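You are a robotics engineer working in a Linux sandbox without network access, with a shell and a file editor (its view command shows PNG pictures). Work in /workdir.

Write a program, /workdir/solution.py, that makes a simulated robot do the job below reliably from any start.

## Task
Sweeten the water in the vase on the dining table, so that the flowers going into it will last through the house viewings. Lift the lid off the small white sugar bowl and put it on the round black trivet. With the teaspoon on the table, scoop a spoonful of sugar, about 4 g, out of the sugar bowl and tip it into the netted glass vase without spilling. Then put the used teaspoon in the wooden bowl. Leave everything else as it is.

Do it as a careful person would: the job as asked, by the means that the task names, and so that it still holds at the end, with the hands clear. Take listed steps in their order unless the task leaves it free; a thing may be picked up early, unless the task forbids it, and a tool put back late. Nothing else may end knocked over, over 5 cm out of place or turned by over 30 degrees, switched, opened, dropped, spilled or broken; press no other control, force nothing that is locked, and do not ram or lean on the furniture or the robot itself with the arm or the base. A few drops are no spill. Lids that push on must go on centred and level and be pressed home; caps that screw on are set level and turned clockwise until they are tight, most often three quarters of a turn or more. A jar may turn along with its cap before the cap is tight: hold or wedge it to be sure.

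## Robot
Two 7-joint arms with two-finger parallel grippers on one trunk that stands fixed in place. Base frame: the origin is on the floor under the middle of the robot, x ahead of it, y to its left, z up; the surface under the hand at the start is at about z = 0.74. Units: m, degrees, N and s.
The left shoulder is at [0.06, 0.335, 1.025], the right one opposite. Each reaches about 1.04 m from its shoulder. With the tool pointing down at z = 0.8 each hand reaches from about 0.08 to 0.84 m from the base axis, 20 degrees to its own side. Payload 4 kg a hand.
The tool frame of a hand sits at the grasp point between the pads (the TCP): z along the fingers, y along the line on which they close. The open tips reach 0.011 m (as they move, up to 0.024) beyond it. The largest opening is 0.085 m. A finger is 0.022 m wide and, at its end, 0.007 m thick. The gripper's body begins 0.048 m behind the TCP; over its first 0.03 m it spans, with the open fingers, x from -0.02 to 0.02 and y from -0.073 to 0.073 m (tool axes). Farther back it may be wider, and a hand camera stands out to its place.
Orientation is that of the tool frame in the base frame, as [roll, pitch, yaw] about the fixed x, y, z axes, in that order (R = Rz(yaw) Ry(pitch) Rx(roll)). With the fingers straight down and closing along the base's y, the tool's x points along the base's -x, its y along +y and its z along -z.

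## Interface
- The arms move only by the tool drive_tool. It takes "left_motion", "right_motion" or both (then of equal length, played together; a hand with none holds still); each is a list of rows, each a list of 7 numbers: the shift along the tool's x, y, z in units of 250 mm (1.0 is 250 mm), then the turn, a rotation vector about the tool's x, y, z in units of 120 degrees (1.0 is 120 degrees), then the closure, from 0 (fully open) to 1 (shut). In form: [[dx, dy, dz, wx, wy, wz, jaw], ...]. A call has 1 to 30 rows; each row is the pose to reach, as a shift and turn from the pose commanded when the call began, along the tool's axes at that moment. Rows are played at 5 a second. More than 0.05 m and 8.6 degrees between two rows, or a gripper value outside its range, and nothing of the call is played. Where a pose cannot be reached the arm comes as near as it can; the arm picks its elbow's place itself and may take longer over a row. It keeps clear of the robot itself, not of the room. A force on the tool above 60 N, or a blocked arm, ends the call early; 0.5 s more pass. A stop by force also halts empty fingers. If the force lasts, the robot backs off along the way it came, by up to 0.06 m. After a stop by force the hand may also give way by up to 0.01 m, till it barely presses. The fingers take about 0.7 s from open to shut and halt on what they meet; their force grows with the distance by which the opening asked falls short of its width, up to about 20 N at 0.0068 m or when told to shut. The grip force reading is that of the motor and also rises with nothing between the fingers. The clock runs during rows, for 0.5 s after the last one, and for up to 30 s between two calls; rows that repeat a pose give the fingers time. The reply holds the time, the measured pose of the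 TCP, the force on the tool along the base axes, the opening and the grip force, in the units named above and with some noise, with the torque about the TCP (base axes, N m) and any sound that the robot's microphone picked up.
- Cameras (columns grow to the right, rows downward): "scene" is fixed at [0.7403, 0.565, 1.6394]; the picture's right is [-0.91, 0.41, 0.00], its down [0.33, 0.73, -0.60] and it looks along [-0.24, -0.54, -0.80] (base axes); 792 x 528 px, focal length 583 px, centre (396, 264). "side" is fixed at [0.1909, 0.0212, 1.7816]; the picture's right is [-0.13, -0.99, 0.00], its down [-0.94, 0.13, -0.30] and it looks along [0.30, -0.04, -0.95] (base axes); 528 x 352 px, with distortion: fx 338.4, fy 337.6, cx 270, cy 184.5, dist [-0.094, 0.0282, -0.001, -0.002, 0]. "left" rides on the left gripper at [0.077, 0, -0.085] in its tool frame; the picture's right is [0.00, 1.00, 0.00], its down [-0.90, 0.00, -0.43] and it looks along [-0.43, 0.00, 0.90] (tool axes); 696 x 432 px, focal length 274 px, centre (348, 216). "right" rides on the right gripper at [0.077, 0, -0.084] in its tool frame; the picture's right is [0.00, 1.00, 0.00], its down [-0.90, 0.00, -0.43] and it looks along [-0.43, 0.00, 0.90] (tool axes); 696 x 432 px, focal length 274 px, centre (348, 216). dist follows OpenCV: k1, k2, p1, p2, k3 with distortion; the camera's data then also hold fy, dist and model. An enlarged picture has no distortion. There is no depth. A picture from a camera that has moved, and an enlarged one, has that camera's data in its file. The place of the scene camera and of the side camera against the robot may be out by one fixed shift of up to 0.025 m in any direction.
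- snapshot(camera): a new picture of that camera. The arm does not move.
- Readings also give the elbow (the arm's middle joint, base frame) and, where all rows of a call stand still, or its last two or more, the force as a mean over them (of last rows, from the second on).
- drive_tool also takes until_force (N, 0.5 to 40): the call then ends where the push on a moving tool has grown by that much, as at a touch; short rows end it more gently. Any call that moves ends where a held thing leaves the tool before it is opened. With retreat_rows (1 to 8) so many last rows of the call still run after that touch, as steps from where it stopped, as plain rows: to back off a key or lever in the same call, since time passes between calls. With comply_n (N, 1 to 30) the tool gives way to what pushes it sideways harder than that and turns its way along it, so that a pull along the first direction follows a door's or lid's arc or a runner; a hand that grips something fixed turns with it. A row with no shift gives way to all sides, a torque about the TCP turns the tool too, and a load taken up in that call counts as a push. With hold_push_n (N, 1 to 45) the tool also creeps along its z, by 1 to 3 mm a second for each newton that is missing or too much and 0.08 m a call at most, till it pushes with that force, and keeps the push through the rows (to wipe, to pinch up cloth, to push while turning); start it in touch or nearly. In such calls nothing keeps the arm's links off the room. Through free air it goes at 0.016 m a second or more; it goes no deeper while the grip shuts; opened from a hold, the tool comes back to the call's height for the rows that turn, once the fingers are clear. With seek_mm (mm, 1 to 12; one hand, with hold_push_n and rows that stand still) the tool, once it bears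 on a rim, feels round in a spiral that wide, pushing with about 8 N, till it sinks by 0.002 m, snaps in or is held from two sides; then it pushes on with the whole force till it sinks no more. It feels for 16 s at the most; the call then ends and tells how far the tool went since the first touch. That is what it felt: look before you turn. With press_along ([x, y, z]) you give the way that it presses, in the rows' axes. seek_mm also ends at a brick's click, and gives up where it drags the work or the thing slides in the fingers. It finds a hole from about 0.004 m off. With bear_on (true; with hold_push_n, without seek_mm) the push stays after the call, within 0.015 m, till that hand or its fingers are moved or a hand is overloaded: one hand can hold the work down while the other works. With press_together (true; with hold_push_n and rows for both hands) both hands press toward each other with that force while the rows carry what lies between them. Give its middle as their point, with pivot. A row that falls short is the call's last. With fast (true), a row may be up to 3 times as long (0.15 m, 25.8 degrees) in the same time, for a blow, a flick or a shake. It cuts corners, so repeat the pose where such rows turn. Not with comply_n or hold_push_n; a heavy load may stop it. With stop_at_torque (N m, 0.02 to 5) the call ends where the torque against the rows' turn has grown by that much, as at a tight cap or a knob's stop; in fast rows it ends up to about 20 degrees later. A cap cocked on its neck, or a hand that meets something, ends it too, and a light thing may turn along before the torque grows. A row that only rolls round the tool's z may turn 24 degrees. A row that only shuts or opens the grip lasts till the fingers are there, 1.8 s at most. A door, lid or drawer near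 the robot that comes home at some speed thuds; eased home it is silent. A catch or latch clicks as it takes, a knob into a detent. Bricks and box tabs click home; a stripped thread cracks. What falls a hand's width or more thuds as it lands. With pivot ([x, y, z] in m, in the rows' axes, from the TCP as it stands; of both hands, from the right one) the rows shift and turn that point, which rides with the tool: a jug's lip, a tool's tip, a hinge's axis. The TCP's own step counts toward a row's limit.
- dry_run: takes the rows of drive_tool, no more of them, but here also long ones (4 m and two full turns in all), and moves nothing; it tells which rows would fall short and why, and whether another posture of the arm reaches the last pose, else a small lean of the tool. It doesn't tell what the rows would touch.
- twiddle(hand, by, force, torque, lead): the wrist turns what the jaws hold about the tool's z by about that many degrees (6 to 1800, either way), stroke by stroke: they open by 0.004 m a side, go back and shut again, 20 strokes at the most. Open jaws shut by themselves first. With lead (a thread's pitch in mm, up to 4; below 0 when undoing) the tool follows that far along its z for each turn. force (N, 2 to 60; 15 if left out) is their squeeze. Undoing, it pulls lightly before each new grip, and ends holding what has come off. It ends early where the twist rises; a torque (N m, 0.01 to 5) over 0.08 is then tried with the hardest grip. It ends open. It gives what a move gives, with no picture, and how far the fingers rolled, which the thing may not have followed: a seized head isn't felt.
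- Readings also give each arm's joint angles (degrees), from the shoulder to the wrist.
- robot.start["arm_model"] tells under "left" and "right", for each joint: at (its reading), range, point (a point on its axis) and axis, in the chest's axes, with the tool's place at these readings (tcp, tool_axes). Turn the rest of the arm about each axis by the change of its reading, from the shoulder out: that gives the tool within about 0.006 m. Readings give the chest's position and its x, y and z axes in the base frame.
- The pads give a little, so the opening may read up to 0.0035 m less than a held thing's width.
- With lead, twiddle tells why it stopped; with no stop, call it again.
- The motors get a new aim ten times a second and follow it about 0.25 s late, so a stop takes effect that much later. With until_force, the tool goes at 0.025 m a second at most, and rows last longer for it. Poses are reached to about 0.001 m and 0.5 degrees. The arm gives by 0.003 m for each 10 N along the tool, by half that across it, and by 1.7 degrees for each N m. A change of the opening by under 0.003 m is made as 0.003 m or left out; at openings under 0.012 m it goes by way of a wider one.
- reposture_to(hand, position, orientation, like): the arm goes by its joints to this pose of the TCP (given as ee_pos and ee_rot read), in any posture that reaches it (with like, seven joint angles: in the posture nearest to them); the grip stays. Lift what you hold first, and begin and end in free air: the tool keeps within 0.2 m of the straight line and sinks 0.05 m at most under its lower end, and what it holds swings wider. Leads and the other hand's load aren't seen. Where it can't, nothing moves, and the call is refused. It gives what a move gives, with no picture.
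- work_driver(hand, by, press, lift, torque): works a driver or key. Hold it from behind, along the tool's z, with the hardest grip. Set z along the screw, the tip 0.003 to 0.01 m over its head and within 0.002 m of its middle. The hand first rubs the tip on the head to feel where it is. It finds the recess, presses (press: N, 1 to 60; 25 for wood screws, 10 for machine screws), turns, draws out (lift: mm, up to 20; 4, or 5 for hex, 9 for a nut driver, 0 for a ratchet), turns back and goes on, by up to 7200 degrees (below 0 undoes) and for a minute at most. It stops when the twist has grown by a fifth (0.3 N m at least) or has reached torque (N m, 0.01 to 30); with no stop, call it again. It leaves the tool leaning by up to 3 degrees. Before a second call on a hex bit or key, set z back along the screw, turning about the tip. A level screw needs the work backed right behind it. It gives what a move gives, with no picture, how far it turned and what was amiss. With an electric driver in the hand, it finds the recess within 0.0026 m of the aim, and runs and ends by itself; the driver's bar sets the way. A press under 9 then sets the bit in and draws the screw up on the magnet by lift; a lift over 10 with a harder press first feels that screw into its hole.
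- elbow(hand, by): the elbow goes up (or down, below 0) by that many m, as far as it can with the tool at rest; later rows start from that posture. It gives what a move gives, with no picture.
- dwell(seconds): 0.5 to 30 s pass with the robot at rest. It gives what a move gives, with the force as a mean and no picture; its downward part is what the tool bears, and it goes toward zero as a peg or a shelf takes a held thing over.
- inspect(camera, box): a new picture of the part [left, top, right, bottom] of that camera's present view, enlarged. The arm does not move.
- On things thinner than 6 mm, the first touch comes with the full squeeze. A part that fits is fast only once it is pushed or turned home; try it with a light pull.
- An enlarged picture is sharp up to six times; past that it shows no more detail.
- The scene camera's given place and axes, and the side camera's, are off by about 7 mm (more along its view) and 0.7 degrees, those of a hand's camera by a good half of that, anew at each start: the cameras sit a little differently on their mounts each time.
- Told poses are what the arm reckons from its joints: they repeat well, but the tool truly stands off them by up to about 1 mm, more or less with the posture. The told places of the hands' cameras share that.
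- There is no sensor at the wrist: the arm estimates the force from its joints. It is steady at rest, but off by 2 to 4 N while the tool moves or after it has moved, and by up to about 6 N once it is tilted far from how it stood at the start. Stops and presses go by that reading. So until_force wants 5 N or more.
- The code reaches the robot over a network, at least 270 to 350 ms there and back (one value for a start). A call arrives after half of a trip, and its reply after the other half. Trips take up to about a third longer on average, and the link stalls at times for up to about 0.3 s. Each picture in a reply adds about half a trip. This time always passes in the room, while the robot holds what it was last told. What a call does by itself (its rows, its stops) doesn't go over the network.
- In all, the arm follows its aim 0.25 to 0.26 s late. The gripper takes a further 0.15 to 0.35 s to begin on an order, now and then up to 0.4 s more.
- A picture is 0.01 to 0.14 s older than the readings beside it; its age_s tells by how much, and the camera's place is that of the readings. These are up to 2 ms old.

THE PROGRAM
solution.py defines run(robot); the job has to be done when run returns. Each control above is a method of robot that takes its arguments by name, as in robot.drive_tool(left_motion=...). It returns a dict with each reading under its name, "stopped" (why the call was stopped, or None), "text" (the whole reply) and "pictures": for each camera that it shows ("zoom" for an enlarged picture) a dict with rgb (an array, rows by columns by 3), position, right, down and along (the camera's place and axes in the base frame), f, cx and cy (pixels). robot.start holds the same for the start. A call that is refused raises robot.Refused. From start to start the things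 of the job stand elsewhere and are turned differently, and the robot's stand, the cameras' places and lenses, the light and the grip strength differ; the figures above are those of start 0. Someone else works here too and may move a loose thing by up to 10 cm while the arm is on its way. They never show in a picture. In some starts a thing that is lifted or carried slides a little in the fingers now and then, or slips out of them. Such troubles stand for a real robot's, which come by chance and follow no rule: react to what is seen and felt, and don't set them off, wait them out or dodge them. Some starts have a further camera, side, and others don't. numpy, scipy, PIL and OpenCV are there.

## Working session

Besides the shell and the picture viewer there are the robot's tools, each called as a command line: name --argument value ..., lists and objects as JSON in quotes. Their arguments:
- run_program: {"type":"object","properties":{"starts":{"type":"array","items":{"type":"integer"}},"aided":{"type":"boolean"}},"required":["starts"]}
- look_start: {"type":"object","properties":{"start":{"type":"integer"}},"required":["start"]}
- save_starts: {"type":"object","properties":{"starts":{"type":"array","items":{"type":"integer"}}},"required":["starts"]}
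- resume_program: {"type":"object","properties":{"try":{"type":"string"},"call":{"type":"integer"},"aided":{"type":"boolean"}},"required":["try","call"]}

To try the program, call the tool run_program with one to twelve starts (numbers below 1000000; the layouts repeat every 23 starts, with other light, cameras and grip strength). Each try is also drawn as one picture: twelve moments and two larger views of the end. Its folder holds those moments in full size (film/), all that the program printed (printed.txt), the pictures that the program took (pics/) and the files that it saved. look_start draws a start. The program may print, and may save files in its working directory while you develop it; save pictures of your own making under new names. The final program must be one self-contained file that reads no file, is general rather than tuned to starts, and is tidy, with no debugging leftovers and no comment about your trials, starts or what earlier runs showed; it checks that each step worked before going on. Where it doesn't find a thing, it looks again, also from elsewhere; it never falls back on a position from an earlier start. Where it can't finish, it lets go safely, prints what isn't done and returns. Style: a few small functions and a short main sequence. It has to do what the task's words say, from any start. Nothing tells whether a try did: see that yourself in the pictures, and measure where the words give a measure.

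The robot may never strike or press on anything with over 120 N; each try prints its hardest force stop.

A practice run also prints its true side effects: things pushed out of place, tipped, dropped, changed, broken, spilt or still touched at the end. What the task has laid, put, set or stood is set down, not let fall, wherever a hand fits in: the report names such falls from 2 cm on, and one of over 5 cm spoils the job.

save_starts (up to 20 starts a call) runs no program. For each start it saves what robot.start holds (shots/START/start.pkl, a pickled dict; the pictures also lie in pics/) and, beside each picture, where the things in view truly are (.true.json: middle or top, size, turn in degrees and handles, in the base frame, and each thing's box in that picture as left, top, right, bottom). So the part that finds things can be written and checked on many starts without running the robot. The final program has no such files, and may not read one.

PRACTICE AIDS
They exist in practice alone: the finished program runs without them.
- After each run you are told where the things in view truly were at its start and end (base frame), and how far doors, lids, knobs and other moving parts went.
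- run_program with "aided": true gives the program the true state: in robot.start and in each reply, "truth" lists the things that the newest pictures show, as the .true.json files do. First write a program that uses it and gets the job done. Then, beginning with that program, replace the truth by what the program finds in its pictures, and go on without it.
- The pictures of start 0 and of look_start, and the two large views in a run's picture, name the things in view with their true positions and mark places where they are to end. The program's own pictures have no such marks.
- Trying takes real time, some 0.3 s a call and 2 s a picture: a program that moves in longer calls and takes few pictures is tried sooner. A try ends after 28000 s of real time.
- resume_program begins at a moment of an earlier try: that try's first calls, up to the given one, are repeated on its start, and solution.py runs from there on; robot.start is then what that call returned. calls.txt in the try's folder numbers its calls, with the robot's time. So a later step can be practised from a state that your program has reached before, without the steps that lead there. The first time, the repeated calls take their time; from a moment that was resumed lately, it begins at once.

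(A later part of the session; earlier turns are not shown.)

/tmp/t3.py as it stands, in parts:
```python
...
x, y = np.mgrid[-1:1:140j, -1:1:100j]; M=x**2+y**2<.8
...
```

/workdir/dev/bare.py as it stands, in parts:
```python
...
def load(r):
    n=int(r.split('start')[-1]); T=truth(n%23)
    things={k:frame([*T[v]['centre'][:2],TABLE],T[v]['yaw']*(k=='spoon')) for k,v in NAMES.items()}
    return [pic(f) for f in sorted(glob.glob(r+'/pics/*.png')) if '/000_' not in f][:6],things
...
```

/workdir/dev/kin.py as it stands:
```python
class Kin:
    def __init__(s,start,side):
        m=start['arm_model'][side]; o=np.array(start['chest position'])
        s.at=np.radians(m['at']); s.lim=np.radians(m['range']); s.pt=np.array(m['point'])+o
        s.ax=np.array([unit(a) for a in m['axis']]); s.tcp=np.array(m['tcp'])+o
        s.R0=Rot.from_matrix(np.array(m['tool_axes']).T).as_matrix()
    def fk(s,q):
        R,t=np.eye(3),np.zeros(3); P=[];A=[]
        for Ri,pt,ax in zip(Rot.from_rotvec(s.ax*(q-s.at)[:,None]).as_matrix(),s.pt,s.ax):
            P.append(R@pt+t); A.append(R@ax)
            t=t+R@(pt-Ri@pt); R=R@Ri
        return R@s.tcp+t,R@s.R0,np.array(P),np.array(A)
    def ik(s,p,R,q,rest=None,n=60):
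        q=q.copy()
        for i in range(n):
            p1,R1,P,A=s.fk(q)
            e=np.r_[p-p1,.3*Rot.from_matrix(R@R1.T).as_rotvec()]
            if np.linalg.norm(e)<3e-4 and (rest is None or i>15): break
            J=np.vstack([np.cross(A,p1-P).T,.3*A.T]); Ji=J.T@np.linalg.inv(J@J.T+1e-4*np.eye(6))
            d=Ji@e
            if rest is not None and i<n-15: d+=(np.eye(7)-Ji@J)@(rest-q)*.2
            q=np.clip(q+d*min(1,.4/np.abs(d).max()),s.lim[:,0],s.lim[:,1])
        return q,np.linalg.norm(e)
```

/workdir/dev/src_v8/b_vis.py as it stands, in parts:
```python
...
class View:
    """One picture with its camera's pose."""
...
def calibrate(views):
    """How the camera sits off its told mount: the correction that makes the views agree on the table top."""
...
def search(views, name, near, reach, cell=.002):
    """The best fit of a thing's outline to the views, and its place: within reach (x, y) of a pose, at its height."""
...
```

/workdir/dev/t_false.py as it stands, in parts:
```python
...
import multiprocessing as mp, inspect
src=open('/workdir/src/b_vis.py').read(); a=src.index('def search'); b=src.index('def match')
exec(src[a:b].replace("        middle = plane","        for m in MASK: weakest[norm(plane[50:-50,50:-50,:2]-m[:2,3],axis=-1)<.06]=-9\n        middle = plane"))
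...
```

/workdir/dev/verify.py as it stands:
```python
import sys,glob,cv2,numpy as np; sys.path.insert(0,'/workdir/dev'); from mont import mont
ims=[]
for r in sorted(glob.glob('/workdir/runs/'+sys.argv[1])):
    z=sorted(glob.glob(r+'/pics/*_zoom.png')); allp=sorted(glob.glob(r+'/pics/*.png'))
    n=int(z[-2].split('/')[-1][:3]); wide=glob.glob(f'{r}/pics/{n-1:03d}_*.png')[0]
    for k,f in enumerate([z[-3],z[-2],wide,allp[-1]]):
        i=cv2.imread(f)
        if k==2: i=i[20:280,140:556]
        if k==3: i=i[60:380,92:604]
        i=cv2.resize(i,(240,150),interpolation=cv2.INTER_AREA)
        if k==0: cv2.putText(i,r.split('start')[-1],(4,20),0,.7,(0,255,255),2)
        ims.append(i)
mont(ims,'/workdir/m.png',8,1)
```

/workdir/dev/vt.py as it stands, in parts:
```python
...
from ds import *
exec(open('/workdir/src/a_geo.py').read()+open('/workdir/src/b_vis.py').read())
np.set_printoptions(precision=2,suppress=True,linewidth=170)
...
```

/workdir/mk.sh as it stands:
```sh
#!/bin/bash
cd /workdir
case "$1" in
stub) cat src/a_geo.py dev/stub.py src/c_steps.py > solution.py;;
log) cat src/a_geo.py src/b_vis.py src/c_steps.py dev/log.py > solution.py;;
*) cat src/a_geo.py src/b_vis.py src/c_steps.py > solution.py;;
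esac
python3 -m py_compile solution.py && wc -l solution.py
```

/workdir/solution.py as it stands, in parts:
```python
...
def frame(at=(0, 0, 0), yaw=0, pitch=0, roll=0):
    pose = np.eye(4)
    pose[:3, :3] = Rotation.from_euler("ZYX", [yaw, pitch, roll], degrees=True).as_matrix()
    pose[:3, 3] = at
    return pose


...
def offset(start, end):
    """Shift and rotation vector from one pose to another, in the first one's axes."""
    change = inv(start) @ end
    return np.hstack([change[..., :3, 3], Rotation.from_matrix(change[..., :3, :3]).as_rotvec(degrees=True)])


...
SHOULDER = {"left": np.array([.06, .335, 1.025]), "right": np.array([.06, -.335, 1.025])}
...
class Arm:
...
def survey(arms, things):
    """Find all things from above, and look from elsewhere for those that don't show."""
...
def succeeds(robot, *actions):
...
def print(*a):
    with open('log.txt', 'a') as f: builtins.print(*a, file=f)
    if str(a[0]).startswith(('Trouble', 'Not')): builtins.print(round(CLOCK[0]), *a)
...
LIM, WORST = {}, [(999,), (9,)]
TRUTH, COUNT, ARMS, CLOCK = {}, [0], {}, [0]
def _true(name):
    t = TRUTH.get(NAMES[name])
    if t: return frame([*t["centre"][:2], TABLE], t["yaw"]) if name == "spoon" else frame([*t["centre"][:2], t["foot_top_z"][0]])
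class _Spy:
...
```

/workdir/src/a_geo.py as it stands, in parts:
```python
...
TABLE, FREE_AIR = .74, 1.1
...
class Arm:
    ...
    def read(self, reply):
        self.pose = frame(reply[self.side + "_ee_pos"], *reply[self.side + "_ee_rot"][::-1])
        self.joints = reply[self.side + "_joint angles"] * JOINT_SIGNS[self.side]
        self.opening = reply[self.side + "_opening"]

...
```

View /workdir/runs/062_start232/film.png

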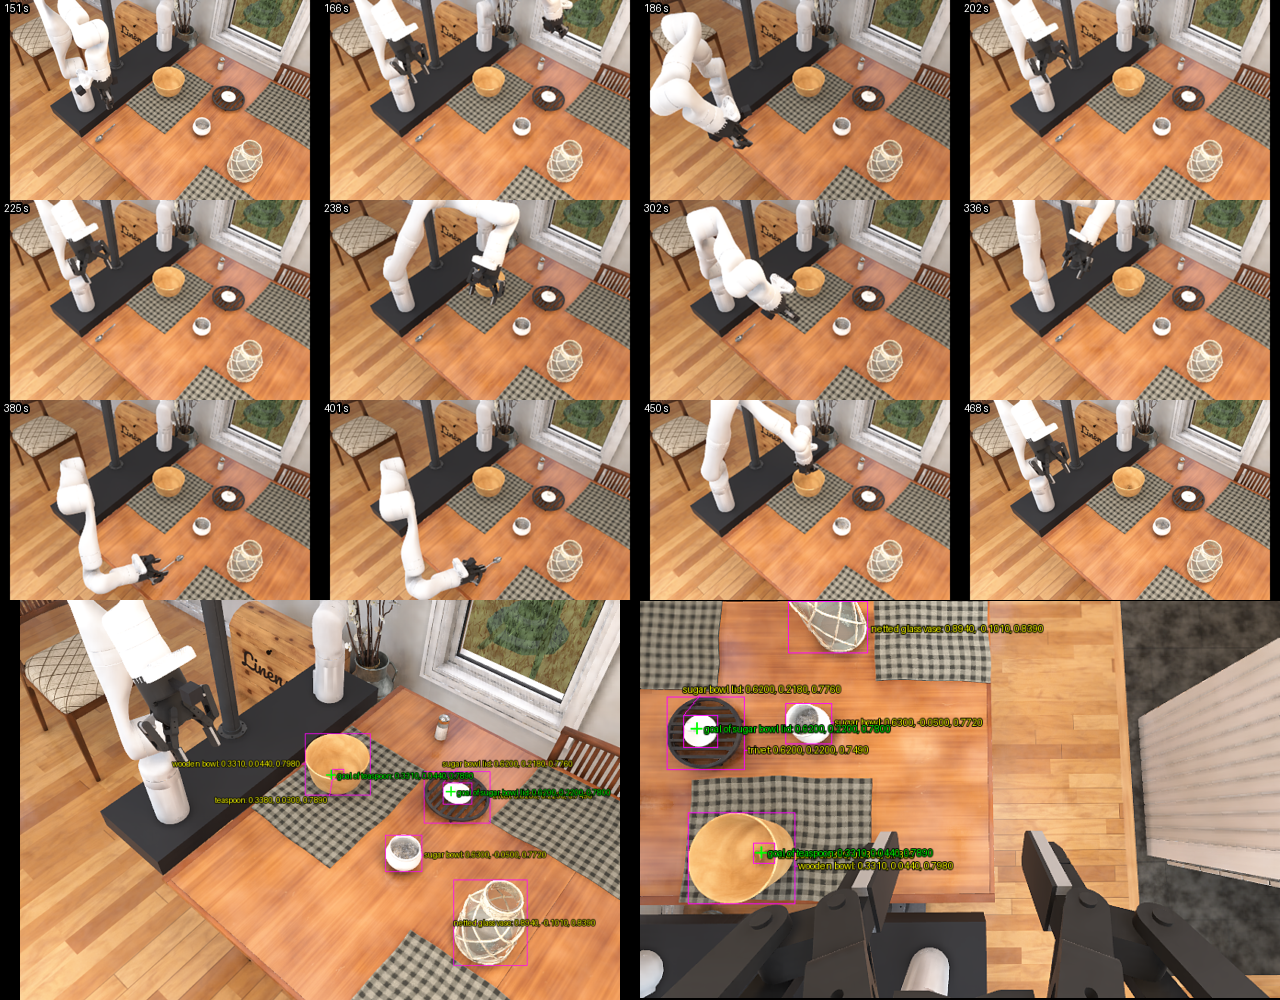

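```bash
cd /workdir; tail -1 sweep.txt; head -16 runs/062_start232/log.txt; for r in runs/04[67]_* runs/05[1245]_* runs/060_*; do python3 - "$r" <<'E'
import sys
L=[l.split() for l in open(sys.argv[1]+'/calls.txt')]
n=0
for i,l in enumerate(L):
    if l[-1]=='snapshot': n+=1
    if i>5 and all(x[-1]=='drive_tool' for x in L[i:i+3]) and n>=6: break
if n>8: print(sys.argv[1],n)
E
done
cat > dev/inject_lean.py <<'E'

# every leaning grip in turn
def run(robot):
    for sd in ("left", "right"): LIM[sd] = np.array([(-175,175),(-126,126),(-175,175),(2,145),(-175,175),(-117,117),(-175,175)])
    robot = _Spy(robot)
    arms, things = [Arm(robot, side) for side in SHOULDER], {}
    survey(arms, things); t0 = turning
    for k, (lean, flip) in enumerate([(25, 1), (45, 1), (25, 0), (45, 0)]):
        globals()["turning"] = lambda goal, _, spoon, ahead: [list(t0(goal, lean, spoon, ahead))[flip]]
        c = things["sugar bowl"][:3, 3]
        goal = frame(c + (-.05 + .04 * (k % 2), -.25, 0), [110, 130, 60, 20][k])
        ok = succeeds(robot, (turn_spoon, arms, things, goal))
        arms[1].robot.snapshot(camera="right")
        print("Not: lean", lean, flip, ok, offset(goal, _true("spoon")) * np.repeat([1000, 1], 3), TRUTH["teaspoon"]["tilt"])
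        if not ok: succeeds(robot, *[(let_go, arm, things) for arm in arms], (survey, arms, things))
E
./mk.sh log; cat dev/inject_lean.py >> solution.py; python3 -m py_compile solution.py
```

```text
3/9 {'at': (0.62, -0.177, -134), 'cpu': 9.3, 'ease': (0.48, 'spoon'), 'm': (26, 7, 'pinch_handle<take_spoon<sweeten'), 'e': (1.18, 'scoop<sweeten'), 'err': 0, 'turn': [(25, 0.48)]} [] 0 
  calib [-2.9 -0.4  0.6  2.6 -4.7 -3.1]
  calib [-1.1  1.5  5.1  0.2  1.9  2.8]
  seek lid z0.798 1.55 [0.612, 0.224] 0 err 10
  seek lid z0.758 2.45 [0.616, 0.218] 0 err 4
  seek lid z0.740 2.22 [0.622, 0.21] 0 err 8
  seek lid z0.798 1.55 [0.612, 0.224] 0 err 10
  seek lid z0.758 2.45 [0.616, 0.218] 0 err 4
  seek lid z0.740 2.22 [0.622, 0.21] 0 err 8
  seek lid z0.798 1.11 [0.622, -0.074] 0 err 292
  seek lid z0.758 1.12 [0.626, -0.056] 0 err 274
  seek lid z0.740 1.07 [0.63, -0.05] 0 err 268
  seek trivet z0.740 0.72 [0.618, 0.218] 0 err 3
  seek trivet z0.740 0.72 [0.618, 0.218] 0 err 3
  seek trivet z0.740 0.31 [0.946, -0.028] 0 err 410
  seek vase z0.740 0.86 [0.892, -0.106] 0 err 5
  seek vase z0.740 0.50 [0.588, 0.228] 0 err 449
runs/055_start176 147
881 solution.py
```

run_program --starts '[4,21,13]' --aided true

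```text
start 4: the program ran to its end; ended at 275 s after 87 calls; force stops 0; side effects: none; picture: runs/063_start4/film.png
truly, at the start (base frame, m): sugar bowl lid middle [0.63, -0.25, 0.816], turned -90.0 degrees; trivet middle [0.62, 0.02, 0.749], turned -90.0 degrees; teaspoon middle [0.658, -0.596, 0.747], turned 122.0 degrees; sugar bowl middle [0.63, -0.25, 0.772], turned -90.0 degrees; netted glass vase middle [1.034, -0.275, 0.839], turned 45.0 degrees; wooden bowl middle [0.336, -0.16, 0.798], turned -113.0 degrees; checked place mat middle [0.361, -0.166, 0.741], its own corners [[0.212, 0.061, 0.742], [0.214, -0.381, 0.742], [0.506, -0.388, 0.742], [0.505, 0.054, 0.742]], 100% lying open
truly, at the end (base frame, m): sugar bowl lid middle [0.63, -0.25, 0.816], turned -90.0 degrees; trivet middle [0.62, 0.02, 0.749], turned -90.0 degrees; teaspoon middle [0.629, -0.509, 0.747], turned 125.0 degrees; sugar bowl middle [0.63, -0.25, 0.772], turned -90.0 degrees; netted glass vase middle [1.034, -0.275, 0.839], turned 45.0 degrees; wooden bowl middle [0.336, -0.16, 0.798], turned -113.0 degrees
110 Not: lean 25 1 True [-5.9 -7.4  0.   0.   0.  -5. ] 0
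153 Not: lean 45 1 True [-11.1  -2.4   0.    0.    0.   -5. ] 0
153 Trouble: out of reach: spoon
153 Not: lean 25 0 False [ 18.4 -45.9   0.    0.    0.   65. ] 0
202 Trouble: out of reach: spoon
202 Not: lean 45 0 False [  6.1  -9.7   0.    0.    0.  105. ] 0

start 21: the program ran to its end; ended at 351 s after 103 calls; force stops 0; side effects: none; picture: runs/063_start21/film.png
truly, at the start (base frame, m): sugar bowl lid middle [0.68, 0.0, 0.816], turned -90.0 degrees; trivet middle [0.67, 0.27, 0.749], turned -90.0 degrees; teaspoon middle [0.706, -0.281, 0.747], turned 86.0 degrees; sugar bowl middle [0.68, 0.0, 0.772], turned -90.0 degrees; netted glass vase middle [0.896, -0.058, 0.839], turned 2.0 degrees; wooden bowl middle [0.43, -0.053, 0.798], turned -140.0 degrees; checked place mat middle [0.411, 0.084, 0.741], its own corners [[0.262, 0.311, 0.742], [0.264, -0.131, 0.742], [0.556, -0.138, 0.742], [0.555, 0.304, 0.742]], 100% lying open; salt shaker middle [0.5, 0.45, 0.784], turned -90.0 degrees
truly, at the end (base frame, m): sugar bowl lid middle [0.68, 0.0, 0.816], turned -90.0 degrees; trivet middle [0.67, 0.27, 0.749], turned -90.0 degrees; teaspoon middle [0.674, -0.254, 0.747], turned 127.0 degrees; sugar bowl middle [0.68, 0.0, 0.772], turned -90.0 degrees; netted glass vase middle [0.896, -0.058, 0.839], turned 2.0 degrees; wooden bowl middle [0.43, -0.053, 0.798], turned -140.0 degrees
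98 Trouble: the fingers missed the spoon
98 Not: lean 25 1 False [-24.7  -0.6   0.    0.    0.  -29. ] 13
218 Not: lean 45 1 True [-2.8 -0.2  0.   0.   0.  -3. ] 0
226 Trouble: the arm fell short of its aim
226 Not: lean 25 0 False [ 19.3 -37.4   0.    0.    0.   67. ] 0
277 Trouble: out of reach: spoon
277 Not: lean 45 0 False [  1.2  -2.6   0.    0.    0.  107. ] 0

start 13: the program ran to its end; ended at 298 s after 88 calls; force stops 0; side effects: none; picture: runs/063_start13/film.png
truly, at the start (base frame, m): sugar bowl lid middle [0.63, -0.25, 0.816], turned -90.0 degrees; trivet middle [0.62, 0.02, 0.749], turned -90.0 degrees; teaspoon middle [0.413, -0.523, 0.747], turned 16.0 degrees; sugar bowl middle [0.63, -0.25, 0.772], turned -90.0 degrees; netted glass vase middle [1.033, -0.294, 0.839], turned 113.0 degrees; wooden bowl middle [0.345, -0.282, 0.798], turned 97.0 degrees; salt shaker middle [0.45, 0.2, 0.784], turned -90.0 degrees; checked place mat middle [0.361, -0.166, 0.741], its own corners [[0.212, 0.061, 0.742], [0.214, -0.381, 0.742], [0.506, -0.388, 0.742], [0.505, 0.054, 0.742]], 100% lying open
truly, at the end (base frame, m): sugar bowl lid middle [0.63, -0.25, 0.816], turned -90.0 degrees; trivet middle [0.62, 0.02, 0.749], turned -90.0 degrees; teaspoon middle [0.617, -0.488, 0.747], turned 135.0 degrees; sugar bowl middle [0.63, -0.25, 0.772], turned -90.0 degrees; netted glass vase middle [1.033, -0.294, 0.839], turned 113.0 degrees; wooden bowl middle [0.345, -0.282, 0.798], turned 97.0 degrees
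129 Not: lean 25 1 True [12.4  1.9  0.   0.   0.   4. ] 0
173 Not: lean 45 1 True [13.9 -5.2  0.   0.   0.   5. ] 0
173 Trouble: out of reach: spoon
173 Not: lean 25 0 False [ 29.6 -23.3   0.    0.    0.   75. ] 0
223 Trouble: out of reach: spoon
223 Not: lean 45 0 False [  0.1  14.9   0.    0.    0.  115. ] 0
```

```bash
cd /workdir; tail -1 sweep.txt; grep -c . sweep.txt; grep -i "stuck\|Trouble:" sweep.txt | cut -c1-400; grep -v seek runs/063_start21/log.txt | head -12; cat > /tmp/wb.py <<'E'
import sys,json,glob; sys.path.insert(0,'/workdir')
exec(open('/workdir/src/a_geo.py').read()+open('/workdir/src/b_vis.py').read())
def V(f,c=np.eye(4)):
    j=json.load(open(f[:-4]+'.json')); 
    if 'f' not in j: print(j)
    j['rgb']=cv2.imread(f)[...,::-1]; return View(j,c)
for run in ('060_start232','062_start232'):
    L=sorted(glob.glob(f'/workdir/runs/{run}/pics/*_left.png')); L=[f for f in L if '000_' not in f]
    vs=[V(f) for f in L[:3]]; c=calibrate(vs); print(run,np.round(offset(np.eye(4),c)*np.repeat([1000,10],3),1))
    for k in ((0,7,10,13) if run<'061' else (0,3,6)):
        vs=[V(f,c) for f in L[k:k+3]]; r=search(vs,'wooden bowl',frame((.7,0,TABLE)),(.6,1)); print(' ',L[k][-12:],round(r[0],2),r[1][:2,3].round(3), [round(search([v],'wooden bowl',frame((.331,.044,TABLE)),(.02,.02))[0],2) for v in vs])
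E
python3 /tmp/wb.py
```

```text
n 184 troubled 0 margin pct [ 1.  15.3 25. ] elbow [1.02 1.13 1.17] ease [-0.38  0.37  0.69] parks 5.35
25
  calib [-1.7  1.1 -4.2  0.5 -5.3 -0.5]
  calib [ 2.6 -0.9 -2.6 -1.7 -1.6  2.9]
  85 right spoon 1.63/1.78 [0.707, -0.282] hd -96 ease 0.86 err [-0.7 -1.1  0.2]
Trouble: the fingers missed the spoon
Not: lean 25 1 False [-24.7  -0.6   0.    0.    0.  -29. ] 13
 190 right spoon 1.59/1.78 [0.642, -0.276] hd -96 ease 0.47 err [-0.7 -1.5  1.5]
  turned to [0.672, -0.252] 130
Not: lean 45 1 True [-2.8 -0.2  0.   0.   0.  -3. ] 0
Trouble: the arm fell short of its aim
Not: lean 25 0 False [ 19.3 -37.4   0.    0.    0.   67. ] 0
Trouble: out of reach: spoon
Not: lean 45 0 False [  1.2  -2.6   0.    0.    0.  107. ] 0
060_start232 [-2.6 -0.4  0.6  2.4 -4.9 -3.3]
  008_left.png 0.82 [0.33  0.048] [np.float32(0.42), np.float32(0.0), np.float32(0.67)]
  067_left.png 0.79 [0.33  0.048] [np.float32(0.41), np.float32(0.0), np.float32(0.64)]
  098_left.png 0.82 [0.33  0.048] [np.float32(0.43), np.float32(0.0), np.float32(0.65)]
  127_left.png 0.81 [0.33  0.048] [np.float32(0.42), np.float32(0.0), np.float32(0.66)]
062_start232 [-2.9 -0.4  0.6  2.6 -4.7 -3.1]
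  068_left.png 0.38 [0.328 0.048] [np.float32(0.04), np.float32(0.0), np.float32(0.38)]
  090_left.png 0.4 [0.328 0.048] [np.float32(0.04), np.float32(0.0), np.float32(0.38)]
  109_left.png 0.3 [1.212 0.974] [np.float32(0.0), np.float32(0.0), np.float32(0.16)]
```

```bash
cd /workdir; ls -d runs/*_start21; for r in runs/*_start21; do echo $r; [ -f $r/log.txt ] && grep -v "seek" $r/log.txt | grep -m3 " spoon \|Trouble" | cut -c1-150; done; sed -n 19,30p runs/063_start21/calls.txt; ls runs/063_start21/film; head -30 runs/063_start21/joints.txt | tail -18 | cut -c1-130
```

```text
runs/012_start21
runs/014_start21
runs/017_start21
runs/018_start21
runs/019_start21
runs/020_start21
runs/021_start21
runs/025_start21
runs/063_start21
runs/012_start21
runs/014_start21
runs/017_start21
runs/018_start21
runs/019_start21
runs/020_start21
runs/021_start21
runs/025_start21
Trouble? {'name': 'teaspoon', 'centre': [0.706, -0.281, 0.747], 'size': [0.14, 0.029, 0.014], 'yaw': 86.0, 'tilt': 0, 'foot_top_z': [0.74, 0.754], 'ha
  82 right spoon 1.26/1.59 [0.707, -0.28] hd 84 ease 1 err [ 0.8 -0.6  0.6]
Trouble? ease -0.0802152113717792 91.42236062162317
runs/063_start21
  85 right spoon 1.63/1.78 [0.707, -0.282] hd -96 ease 0.86 err [-0.7 -1.1  0.2]
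Trouble: the fingers missed the spoon
 190 right spoon 1.59/1.78 [0.642, -0.276] hd -96 ease 0.47 err [-0.7 -1.5  1.5]
19 85.7 s snapshot
20 88.6 s drive_tool
21 90.0 s drive_tool
22 92.2 s drive_tool
23 93.3 s drive_tool
24 94.8 s drive_tool
25 96.2 s drive_tool
26 97.6 s drive_tool
27 98.0 s snapshot
28 99.2 s reposture_to
29 100.8 s drive_tool
30 102.4 s drive_tool
00_0s.png
01_23s.png
02_49s.png
03_92s.png
04_105s.png
05_119s.png
06_146s.png
07_201s.png
08_230s.png
09_261s.png
10_325s.png
11_351s.png
  89 r [ 24  66 -38  51  10  73  96] [ 11  63   0  50 -25  75 113] pinch_handle<turn_spoon
  90 r [ 24  69 -37  52  10  70  97] [ 11  66   0  50 -25  72 115] pinch_handle<turn_spoon
  92 r [ 24  70 -37  52  11  69  97] [ 11  67   0  51 -25  72 115] pinch_handle<turn_spoon
  93 r [ 24  69 -37  52  10  70  97] [ 11  66   0  51 -25  72 115] pinch_handle<turn_spoon
  95 r [ 25  69 -37  49  11  73  99] [ 13  67   0  48 -25  75 116] pinch_handle<turn_spoon
  96 r [ 26  70 -37  50  11  71  99] [ 13  68   0  49 -25  73 117] pinch_handle<turn_spoon
  98 r [ 26  70 -37  50  11  71  99] [ 13  68   0  48 -25  73 117] close_on<pinch_handle<turn_spoon
  99 l [ 21 -17   2  90 -11  79  23] [ 22 -17   0  90 -11  79  22] swing<park<let_go
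 101 r [ 26  70 -37  50  11  71  99] [ 13  68   0  48 -25  73 117] release<let_go
 102 r [ 26  66 -38  49  10  75  98] [ 13  64   0  47 -24  78 114] release<let_go
 105 r [ 14  64 -37   3   9 118  94] [ 14  66   0   0 -28 119  95] swing<park<let_go
 112 r [-20 -17  -2  90  11  79 -22] [-22 -17   0  90  11  79 -22] swing<park<let_go
 119 l [ -51   28    2   59   25   99 -102] [ -50   29    0   58   26  100 -103] swing<look_around<survey
 120 l [ -52   28    3   60   26   99 -102] [ -51   29    0   59   27  100 -103] look_around<survey
 124 l [  1  11 -24  89   9  34  -6] [-19  10   0  89  -1  34   0] look_around<survey
 127 l [ 36  37 -55  57   3  96  84] [ 12  29   0  59 -27  99 103] look_around<survey
 132 l [ 21 -17   2  90 -11  79  22] [ 22 -17   0  90 -11  79  22] swing<park<look_around<survey
 137 r [ -21   29    2   58   25  100 -103] [ -19   29    0   58   26  100 -103] swing<look_around<survey
```

```bash
cd /workdir; python3 - <<'E'
import cv2,glob,numpy as np
f=sorted(glob.glob('runs/063_start21/film/*.png'))
ims=[cv2.imread(x) for x in f[2:5]]; print(ims[0].shape)
p=sorted(glob.glob('runs/063_start21/pics/*_right.png')); print(p[:8])
h=[cv2.resize(cv2.imread(x),(600,372)) for x in p[4:6]]
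top=np.hstack([cv2.resize(i[200:500,100:500],(400,300)) for i in ims])
cv2.imwrite('m.png',np.vstack([top,np.hstack(h)]))
E
```

```text
(400, 640, 3)
['runs/063_start21/pics/000_right.png', 'runs/063_start21/pics/015_right.png', 'runs/063_start21/pics/017_right.png', 'runs/063_start21/pics/020_right.png', 'runs/063_start21/pics/025_right.png', 'runs/063_start21/pics/035_right.png', 'runs/063_start21/pics/056_right.png', 'runs/063_start21/pics/058_right.png']
```

View /workdir/m.png

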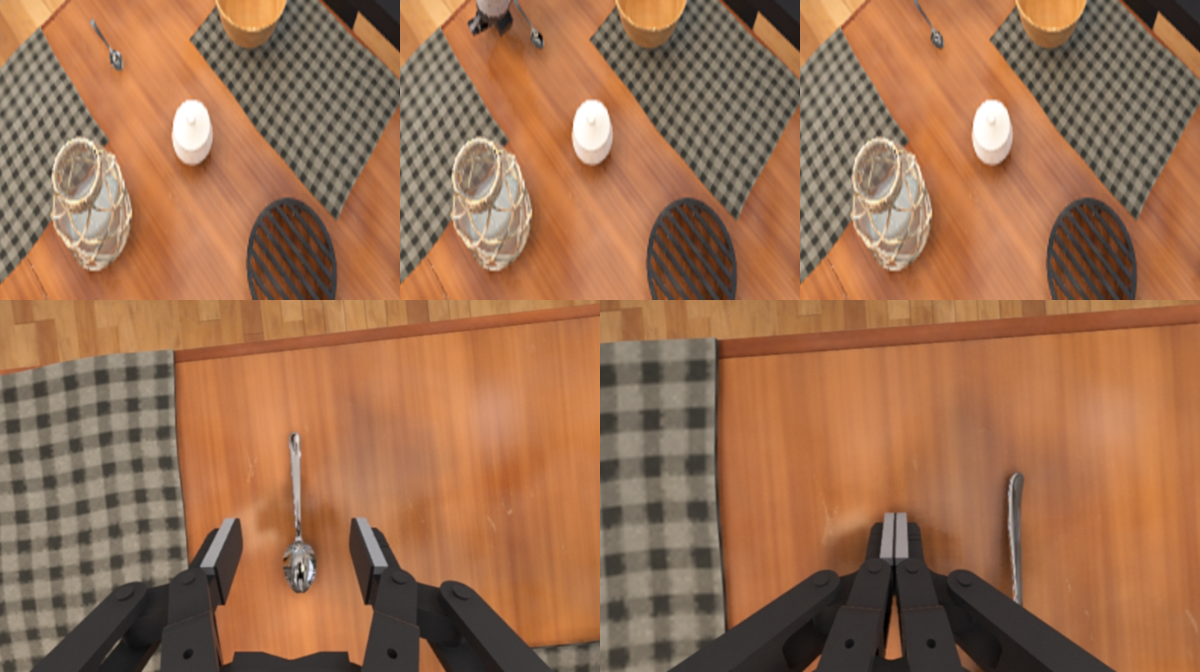

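```bash
cd /workdir; ./mk.sh; awk 'length>120' solution.py; mkdir -p dev/src_v9; cp src/*.py dev/src_v9/; grep -n -i "truth\|pickle\|open(" solution.py; timeout 400 python3 dev/sim.py | cut -c1-300
```

```text
809 solution.py
n 23 troubled 0 margin pct [11.  20.2 25. ] elbow [1.13 1.14 1.17] ease [0.4  0.55 0.73] parks 5.35
```

run_program --starts '[242,243,244,245,246,247,248,249,250,251,252,253]'

```text
start 242: the program ran to its end; ended at 256 s after 92 calls; force stops 0; side effects: none; picture: runs/064_start242/film.png
truly, at the start (base frame, m): sugar bowl lid middle [0.63, 0.0, 0.816], turned -90.0 degrees; trivet middle [0.62, 0.27, 0.749], turned -90.0 degrees; teaspoon middle [0.566, -0.329, 0.747], turned -51.0 degrees; sugar bowl middle [0.63, 0.0, 0.772], turned -90.0 degrees; netted glass vase middle [0.897, -0.005, 0.839], turned -48.0 degrees; wooden bowl middle [0.398, -0.082, 0.798], turned -159.0 degrees; checked place mat middle [0.361, 0.084, 0.741], its own corners [[0.213, 0.311, 0.742], [0.214, -0.131, 0.742], [0.506, -0.138, 0.742], [0.505, 0.304, 0.742]], 100% lying open
truly, at the end (base frame, m): sugar bowl lid middle [0.618, 0.269, 0.776], turned -48.0 degrees; trivet middle [0.62, 0.27, 0.749], turned -90.0 degrees; teaspoon middle [0.381, -0.074, 0.794], turned -21.0 degrees; sugar bowl middle [0.63, 0.0, 0.772], turned -90.0 degrees; netted glass vase middle [0.897, -0.005, 0.839], turned -48.0 degrees; wooden bowl middle [0.398, -0.082, 0.798], turned -159.0 degrees

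start 243: the program ran to its end; ended at 860 s after 274 calls; force stops 0; side effects: none; picture: runs/064_start243/film.png
truly, at the start (base frame, m): sugar bowl lid middle [0.63, -0.25, 0.816], turned -90.0 degrees; trivet middle [0.62, 0.02, 0.749], turned -90.0 degrees; teaspoon middle [0.413, -0.523, 0.747], turned 16.0 degrees; sugar bowl middle [0.63, -0.25, 0.772], turned -90.0 degrees; netted glass vase middle [1.033, -0.294, 0.839], turned 112.0 degrees; wooden bowl middle [0.345, -0.282, 0.798], turned 97.0 degrees; salt shaker middle [0.45, 0.2, 0.784], turned -90.0 degrees; checked place mat middle [0.361, -0.166, 0.741], its own corners [[0.212, 0.061, 0.742], [0.214, -0.381, 0.742], [0.506, -0.388, 0.742], [0.505, 0.054, 0.742]], 100% lying open
truly, at the end (base frame, m): sugar bowl lid middle [0.62, 0.019, 0.776], turned -66.0 degrees; trivet middle [0.62, 0.02, 0.749], turned -90.0 degrees; teaspoon middle [0.352, -0.296, 0.791], turned 112.0 degrees; sugar bowl middle [0.63, -0.25, 0.772], turned -90.0 degrees; netted glass vase middle [1.033, -0.294, 0.839], turned 112.0 degrees; wooden bowl middle [0.345, -0.282, 0.798], turned 97.0 degrees
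Trouble: the spoon slipped out
Trouble: the spoon slipped out
Trouble: the spoon lay upside down and had to be turned over
Trouble: the spoon slipped out
Trouble: the spoon slipped out

start 244: the program ran to its end; ended at 230 s after 78 calls; force stops 0; side effects: none; picture: runs/064_start244/film.png
truly, at the start (base frame, m): sugar bowl lid middle [0.63, -0.05, 0.816], turned -90.0 degrees; trivet middle [0.62, 0.22, 0.749], turned -90.0 degrees; teaspoon middle [0.435, -0.373, 0.747], turned -35.0 degrees; sugar bowl middle [0.63, -0.05, 0.772], turned -90.0 degrees; netted glass vase middle [0.954, -0.045, 0.839], turned 0.0 degrees; wooden bowl middle [0.288, -0.01, 0.798], turned -112.0 degrees; checked place mat middle [0.361, 0.034, 0.741], its own corners [[0.212, 0.261, 0.742], [0.214, -0.181, 0.742], [0.506, -0.188, 0.742], [0.505, 0.254, 0.742]], 100% lying open; salt shaker middle [0.45, 0.4, 0.784], turned -90.0 degrees
truly, at the end (base frame, m): sugar bowl lid middle [0.619, 0.22, 0.776], turned -57.0 degrees; trivet middle [0.62, 0.22, 0.749], turned -90.0 degrees; teaspoon middle [0.3, 0.001, 0.789], turned -138.0 degrees; sugar bowl middle [0.63, -0.05, 0.772], turned -90.0 degrees; netted glass vase middle [0.954, -0.045, 0.839], turned 0.0 degrees; wooden bowl middle [0.288, -0.01, 0.798], turned -112.0 degrees

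start 245: the program ran to its end; ended at 261 s after 91 calls; force stops 0; side effects: none; picture: runs/064_start245/film.png
truly, at the start (base frame, m): sugar bowl lid middle [0.63, 0.0, 0.816], turned -90.0 degrees; trivet middle [0.62, 0.27, 0.749], turned -90.0 degrees; teaspoon middle [0.691, -0.229, 0.747], turned -132.0 degrees; sugar bowl middle [0.63, 0.0, 0.772], turned -90.0 degrees; netted glass vase middle [0.987, 0.007, 0.839], turned -5.0 degrees; wooden bowl middle [0.279, 0.048, 0.798], turned -78.0 degrees; checked place mat middle [0.361, 0.084, 0.741], its own corners [[0.212, 0.311, 0.742], [0.214, -0.131, 0.742], [0.506, -0.138, 0.742], [0.505, 0.304, 0.742]], 100% lying open; salt shaker middle [0.45, 0.45, 0.784], turned -90.0 degrees
truly, at the end (base frame, m): sugar bowl lid middle [0.619, 0.27, 0.776], turned -43.0 degrees; trivet middle [0.62, 0.27, 0.749], turned -90.0 degrees; teaspoon middle [0.289, 0.036, 0.789], turned 128.0 degrees; sugar bowl middle [0.63, 0.0, 0.772], turned -90.0 degrees; netted glass vase middle [0.987, 0.007, 0.839], turned -5.0 degrees; wooden bowl middle [0.279, 0.048, 0.798], turned -78.0 degrees

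start 246: the program ran to its end; ended at 226 s after 77 calls; force stops 0; side effects: none; picture: runs/064_start246/film.png
truly, at the start (base frame, m): sugar bowl lid middle [0.63, 0.05, 0.816], turned -90.0 degrees; trivet middle [0.62, 0.32, 0.749], turned -90.0 degrees; teaspoon middle [0.513, -0.334, 0.747], turned -18.0 degrees; sugar bowl middle [0.63, 0.05, 0.772], turned -90.0 degrees; netted glass vase middle [0.984, 0.024, 0.839], turned 21.0 degrees; wooden bowl middle [0.303, 0.019, 0.798], turned -163.0 degrees; checked place mat middle [0.361, 0.134, 0.741], its own corners [[0.213, 0.361, 0.742], [0.214, -0.081, 0.742], [0.506, -0.088, 0.742], [0.505, 0.354, 0.742]], 100% lying open
truly, at the end (base frame, m): sugar bowl lid middle [0.62, 0.319, 0.776], turned -45.0 degrees; trivet middle [0.62, 0.32, 0.749], turned -90.0 degrees; teaspoon middle [0.313, 0.031, 0.789], turned -140.0 degrees; sugar bowl middle [0.63, 0.05, 0.772], turned -90.0 degrees; netted glass vase middle [0.984, 0.024, 0.839], turned 21.0 degrees; wooden bowl middle [0.303, 0.019, 0.798], turned -163.0 degrees

start 247: the program ran to its end; ended at 267 s after 92 calls; force stops 0; side effects: none; picture: runs/064_start247/film.png
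truly, at the start (base frame, m): sugar bowl lid middle [0.63, 0.0, 0.816], turned -90.0 degrees; trivet middle [0.62, 0.27, 0.749], turned -90.0 degrees; teaspoon middle [0.696, -0.372, 0.747], turned 123.0 degrees; sugar bowl middle [0.63, 0.0, 0.772], turned -90.0 degrees; netted glass vase middle [0.931, -0.039, 0.839], turned 10.0 degrees; wooden bowl middle [0.44, -0.009, 0.798], turned 155.0 degrees; checked place mat middle [0.361, 0.084, 0.741], its own corners [[0.213, 0.311, 0.742], [0.214, -0.131, 0.742], [0.506, -0.138, 0.742], [0.505, 0.304, 0.742]], 100% lying open; salt shaker middle [0.45, 0.45, 0.784], turned -90.0 degrees
truly, at the end (base frame, m): sugar bowl lid middle [0.619, 0.268, 0.776], turned -16.0 degrees; trivet middle [0.62, 0.27, 0.749], turned -90.0 degrees; teaspoon middle [0.425, -0.006, 0.791], turned -11.0 degrees; sugar bowl middle [0.63, 0.0, 0.772], turned -90.0 degrees; netted glass vase middle [0.931, -0.039, 0.839], turned 10.0 degrees; wooden bowl middle [0.44, -0.009, 0.798], turned 155.0 degrees

start 248: the program ran to its end; ended at 251 s after 91 calls; force stops 0; side effects: none; picture: runs/064_start248/film.png
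truly, at the start (base frame, m): sugar bowl lid middle [0.63, -0.05, 0.816], turned -90.0 degrees; trivet middle [0.62, 0.22, 0.749], turned -90.0 degrees; teaspoon middle [0.61, -0.235, 0.747], turned -40.0 degrees; sugar bowl middle [0.63, -0.05, 0.772], turned -90.0 degrees; netted glass vase middle [0.983, -0.054, 0.839], turned -102.0 degrees; wooden bowl middle [0.292, -0.083, 0.798], turned -5.0 degrees; checked place mat middle [0.361, 0.034, 0.741], its own corners [[0.213, 0.261, 0.742], [0.214, -0.181, 0.742], [0.506, -0.188, 0.742], [0.505, 0.254, 0.742]], 100% lying open
truly, at the end (base frame, m): sugar bowl lid middle [0.621, 0.219, 0.776], turned -57.0 degrees; trivet middle [0.62, 0.22, 0.749], turned -90.0 degrees; teaspoon middle [0.307, -0.09, 0.79], turned 147.0 degrees; sugar bowl middle [0.63, -0.05, 0.772], turned -90.0 degrees; netted glass vase middle [0.983, -0.054, 0.839], turned -102.0 degrees; wooden bowl middle [0.292, -0.083, 0.798], turned -5.0 degrees

start 249: the program ran to its end; ended at 352 s after 120 calls; force stops 0; side effects: none; picture: runs/064_start249/film.png
truly, at the start (base frame, m): sugar bowl lid middle [0.63, -0.1, 0.816], turned -90.0 degrees; trivet middle [0.62, 0.17, 0.749], turned -90.0 degrees; teaspoon middle [0.619, -0.279, 0.747], turned 138.0 degrees; sugar bowl middle [0.63, -0.1, 0.772], turned -90.0 degrees; netted glass vase middle [0.796, -0.073, 0.839], turned -163.0 degrees; wooden bowl middle [0.442, -0.068, 0.798], turned 49.0 degrees
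truly, at the end (base frame, m): sugar bowl lid middle [0.618, 0.169, 0.776], turned -33.0 degrees; trivet middle [0.62, 0.17, 0.749], turned -90.0 degrees; teaspoon middle [0.443, -0.09, 0.796], turned 95.0 degrees; sugar bowl middle [0.63, -0.1, 0.772], turned -90.0 degrees; netted glass vase middle [0.796, -0.073, 0.839], turned -163.0 degrees; wooden bowl middle [0.442, -0.068, 0.798], turned 49.0 degrees
Trouble: the fingers missed the spoon

start 250: the program ran to its end; ended at 262 s after 92 calls; force stops 0; side effects: none; picture: runs/064_start250/film.png
truly, at the start (base frame, m): sugar bowl lid middle [0.63, 0.45, 0.816], turned -90.0 degrees; trivet middle [0.62, 0.72, 0.749], turned -90.0 degrees; teaspoon middle [0.629, 0.104, 0.747], turned 32.0 degrees; sugar bowl middle [0.63, 0.45, 0.772], turned -90.0 degrees; netted glass vase middle [1.023, 0.444, 0.839], turned 125.0 degrees; wooden bowl middle [0.397, 0.32, 0.799], turned -133.0 degrees; checked place mat middle [0.361, 0.534, 0.741], its own corners [[0.212, 0.761, 0.742], [0.214, 0.319, 0.742], [0.506, 0.312, 0.742], [0.505, 0.754, 0.742]], 100% lying open
truly, at the end (base frame, m): sugar bowl lid middle [0.62, 0.721, 0.776], turned -67.0 degrees; trivet middle [0.62, 0.72, 0.749], turned -90.0 degrees; teaspoon middle [0.402, 0.335, 0.79], turned -106.0 degrees; sugar bowl middle [0.63, 0.45, 0.772], turned -90.0 degrees; netted glass vase middle [1.023, 0.444, 0.839], turned 125.0 degrees; wooden bowl middle [0.397, 0.32, 0.799], turned -133.0 degrees

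start 251: the program ran to its end; ended at 206 s after 76 calls; force stops 0; side effects: none; picture: runs/064_start251/film.png
truly, at the start (base frame, m): sugar bowl lid middle [0.68, 0.0, 0.816], turned -90.0 degrees; trivet middle [0.67, 0.27, 0.749], turned -90.0 degrees; teaspoon middle [0.706, -0.281, 0.747], turned 86.0 degrees; sugar bowl middle [0.68, 0.0, 0.772], turned -90.0 degrees; netted glass vase middle [0.896, -0.058, 0.839], turned 2.0 degrees; wooden bowl middle [0.43, -0.053, 0.798], turned -141.0 degrees; checked place mat middle [0.411, 0.084, 0.741], its own corners [[0.263, 0.311, 0.742], [0.264, -0.131, 0.742], [0.556, -0.138, 0.742], [0.555, 0.304, 0.742]], 100% lying open; salt shaker middle [0.5, 0.45, 0.784], turned -90.0 degrees
truly, at the end (base frame, m): sugar bowl lid middle [0.669, 0.268, 0.776], turned -68.0 degrees; trivet middle [0.67, 0.27, 0.749], turned -90.0 degrees; teaspoon middle [0.43, -0.069, 0.79], turned 95.0 degrees; sugar bowl middle [0.68, 0.0, 0.772], turned -90.0 degrees; netted glass vase middle [0.896, -0.058, 0.839], turned 2.0 degrees; wooden bowl middle [0.43, -0.053, 0.798], turned -141.0 degrees

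start 252: the program ran to its end; ended at 249 s after 90 calls; force stops 0; side effects: none; picture: runs/064_start252/film.png
truly, at the start (base frame, m): sugar bowl lid middle [0.63, -0.05, 0.816], turned -90.0 degrees; trivet middle [0.62, 0.22, 0.749], turned -90.0 degrees; teaspoon middle [0.442, -0.285, 0.747], turned 56.0 degrees; sugar bowl middle [0.63, -0.05, 0.772], turned -90.0 degrees; netted glass vase middle [0.832, -0.073, 0.839], turned -29.0 degrees; wooden bowl middle [0.347, 0.016, 0.798], turned -143.0 degrees; salt shaker middle [0.45, 0.4, 0.784], turned -90.0 degrees; checked place mat middle [0.361, 0.034, 0.741], its own corners [[0.213, 0.261, 0.742], [0.214, -0.181, 0.742], [0.506, -0.188, 0.742], [0.505, 0.254, 0.742]], 100% lying open
truly, at the end (base frame, m): sugar bowl lid middle [0.621, 0.22, 0.776], turned -57.0 degrees; trivet middle [0.62, 0.22, 0.749], turned -90.0 degrees; teaspoon middle [0.355, 0.002, 0.79], turned 112.0 degrees; sugar bowl middle [0.63, -0.05, 0.772], turned -90.0 degrees; netted glass vase middle [0.832, -0.073, 0.839], turned -29.0 degrees; wooden bowl middle [0.347, 0.016, 0.798], turned -143.0 degrees

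start 253: the program ran to its end; ended at 356 s after 121 calls; force stops 0; side effects: none; picture: runs/064_start253/film.png
truly, at the start (base frame, m): sugar bowl lid middle [0.68, 0.0, 0.816], turned -90.0 degrees; trivet middle [0.67, 0.27, 0.749], turned -90.0 degrees; teaspoon middle [0.401, -0.253, 0.747], turned 1.0 degrees; sugar bowl middle [0.68, 0.0, 0.772], turned -90.0 degrees; netted glass vase middle [0.819, -0.003, 0.839], turned -174.0 degrees; wooden bowl middle [0.398, 0.125, 0.798], turned 171.0 degrees; checked place mat middle [0.411, 0.084, 0.741], its own corners [[0.262, 0.311, 0.742], [0.264, -0.131, 0.742], [0.556, -0.138, 0.742], [0.555, 0.304, 0.742]], 100% lying open; salt shaker middle [0.5, 0.45, 0.784], turned -90.0 degrees
truly, at the end (base frame, m): sugar bowl lid middle [0.669, 0.269, 0.776], turned -23.0 degrees; trivet middle [0.67, 0.27, 0.749], turned -90.0 degrees; teaspoon middle [0.402, 0.147, 0.796], turned -101.0 degrees; sugar bowl middle [0.68, 0.0, 0.772], turned -90.0 degrees; netted glass vase middle [0.819, -0.003, 0.839], turned -174.0 degrees; wooden bowl middle [0.398, 0.125, 0.798], turned 171.0 degrees
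Trouble: the fingers missed the spoon
```

```bash
cd /workdir; cat dev/src_v9/{a_geo,b_vis,c_steps}.py | cmp - solution.py && echo "solution.py is the v9 final build"; python3 dev/verify.py '064_*'
```

```text
solution.py is the v9 final buildTraceback (most recent call last):
  File "/workdir/dev/verify.py", line 5, in <module>
    n=int(z[-2].split('/')[-1][:3]); wide=glob.glob(f'{r}/pics/{n-1:03d}_*.png')[0]
                                          ~~~~~~~~~~~~~~~~~~~~~~~~~~~~~~~~~~~~~~^^^
IndexError: list index out of range
```

View /workdir/m.png

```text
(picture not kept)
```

```bash
cd /workdir; for r in runs/064_*; do echo "$r pics=$(ls $r/pics/*.png 2>/dev/null | wc -l) zooms=$(ls $r/pics/*_zoom.png 2>/dev/null | wc -l) calls=$(wc -l < $r/calls.txt) inspects=$(grep -c inspect $r/calls.txt) last: $(ls $r/pics/*.png 2>/dev/null | tail -4 | xargs -n1 basename | tr '\n' ' ')"; done; df -h /workdir | tail -1
```

```text
runs/064_start242 pics=34 zooms=6 calls=92 inspects=6 last: 106_left.png 107_zoom.png 113_left.png 114_left.png 
runs/064_start243 pics=75 zooms=7 calls=274 inspects=7 last: 306_right.png 307_zoom.png 312_right.png 313_right.png 
runs/064_start244 pics=33 zooms=6 calls=78 inspects=6 last: 090_left.png 091_zoom.png 097_left.png 098_left.png 
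runs/064_start245 pics=34 zooms=6 calls=91 inspects=6 last: 105_right.png 106_zoom.png 112_right.png 113_right.png 
runs/064_start246 pics=33 zooms=6 calls=77 inspects=6 last: 088_left.png 089_zoom.png 095_left.png 096_left.png 
runs/064_start247 pics=34 zooms=6 calls=92 inspects=6 last: 106_left.png 107_zoom.png 113_left.png 114_left.png 
runs/064_start248 pics=34 zooms=6 calls=91 inspects=6 last: 104_right.png 106_zoom.png 111_right.png 112_right.png 
runs/064_start249 pics=41 zooms=6 calls=120 inspects=6 last: 137_right.png 138_zoom.png 144_right.png 145_right.png 
runs/064_start250 pics=34 zooms=6 calls=92 inspects=6 last: 105_left.png 106_zoom.png 112_left.png 113_left.png 
runs/064_start251 pics=33 zooms=6 calls=76 inspects=6 last: 087_right.png 088_zoom.png 094_right.png 095_right.png 
runs/064_start252 pics=34 zooms=6 calls=90 inspects=6 last: 104_right.png 105_zoom.png 111_right.png 112_right.png 
runs/064_start253 pics=41 zooms=6 calls=121 inspects=6 last: 138_left.png 139_zoom.png 145_left.png 146_left.png 
/dev/vda        252G  8.8G   73G  11% /
```

```bash
cd /workdir; python3 - <<'E'
p='dev/verify.py'; s=open(p).read()
s=s.replace("""n=int(z[-2].split('/')[-1][:3]); wide=glob.glob(f'{r}/pics/{n-1:03d}_*.png')[0]""","wide=allp[allp.index(z[-2])-1]")
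open(p,'w').write(s)
E
rm -f m.png; python3 dev/verify.py '064_*' && ls -l m.png
```

```text
-rw-r--r-- 1 agent agent 3243029 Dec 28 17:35 m.png
```

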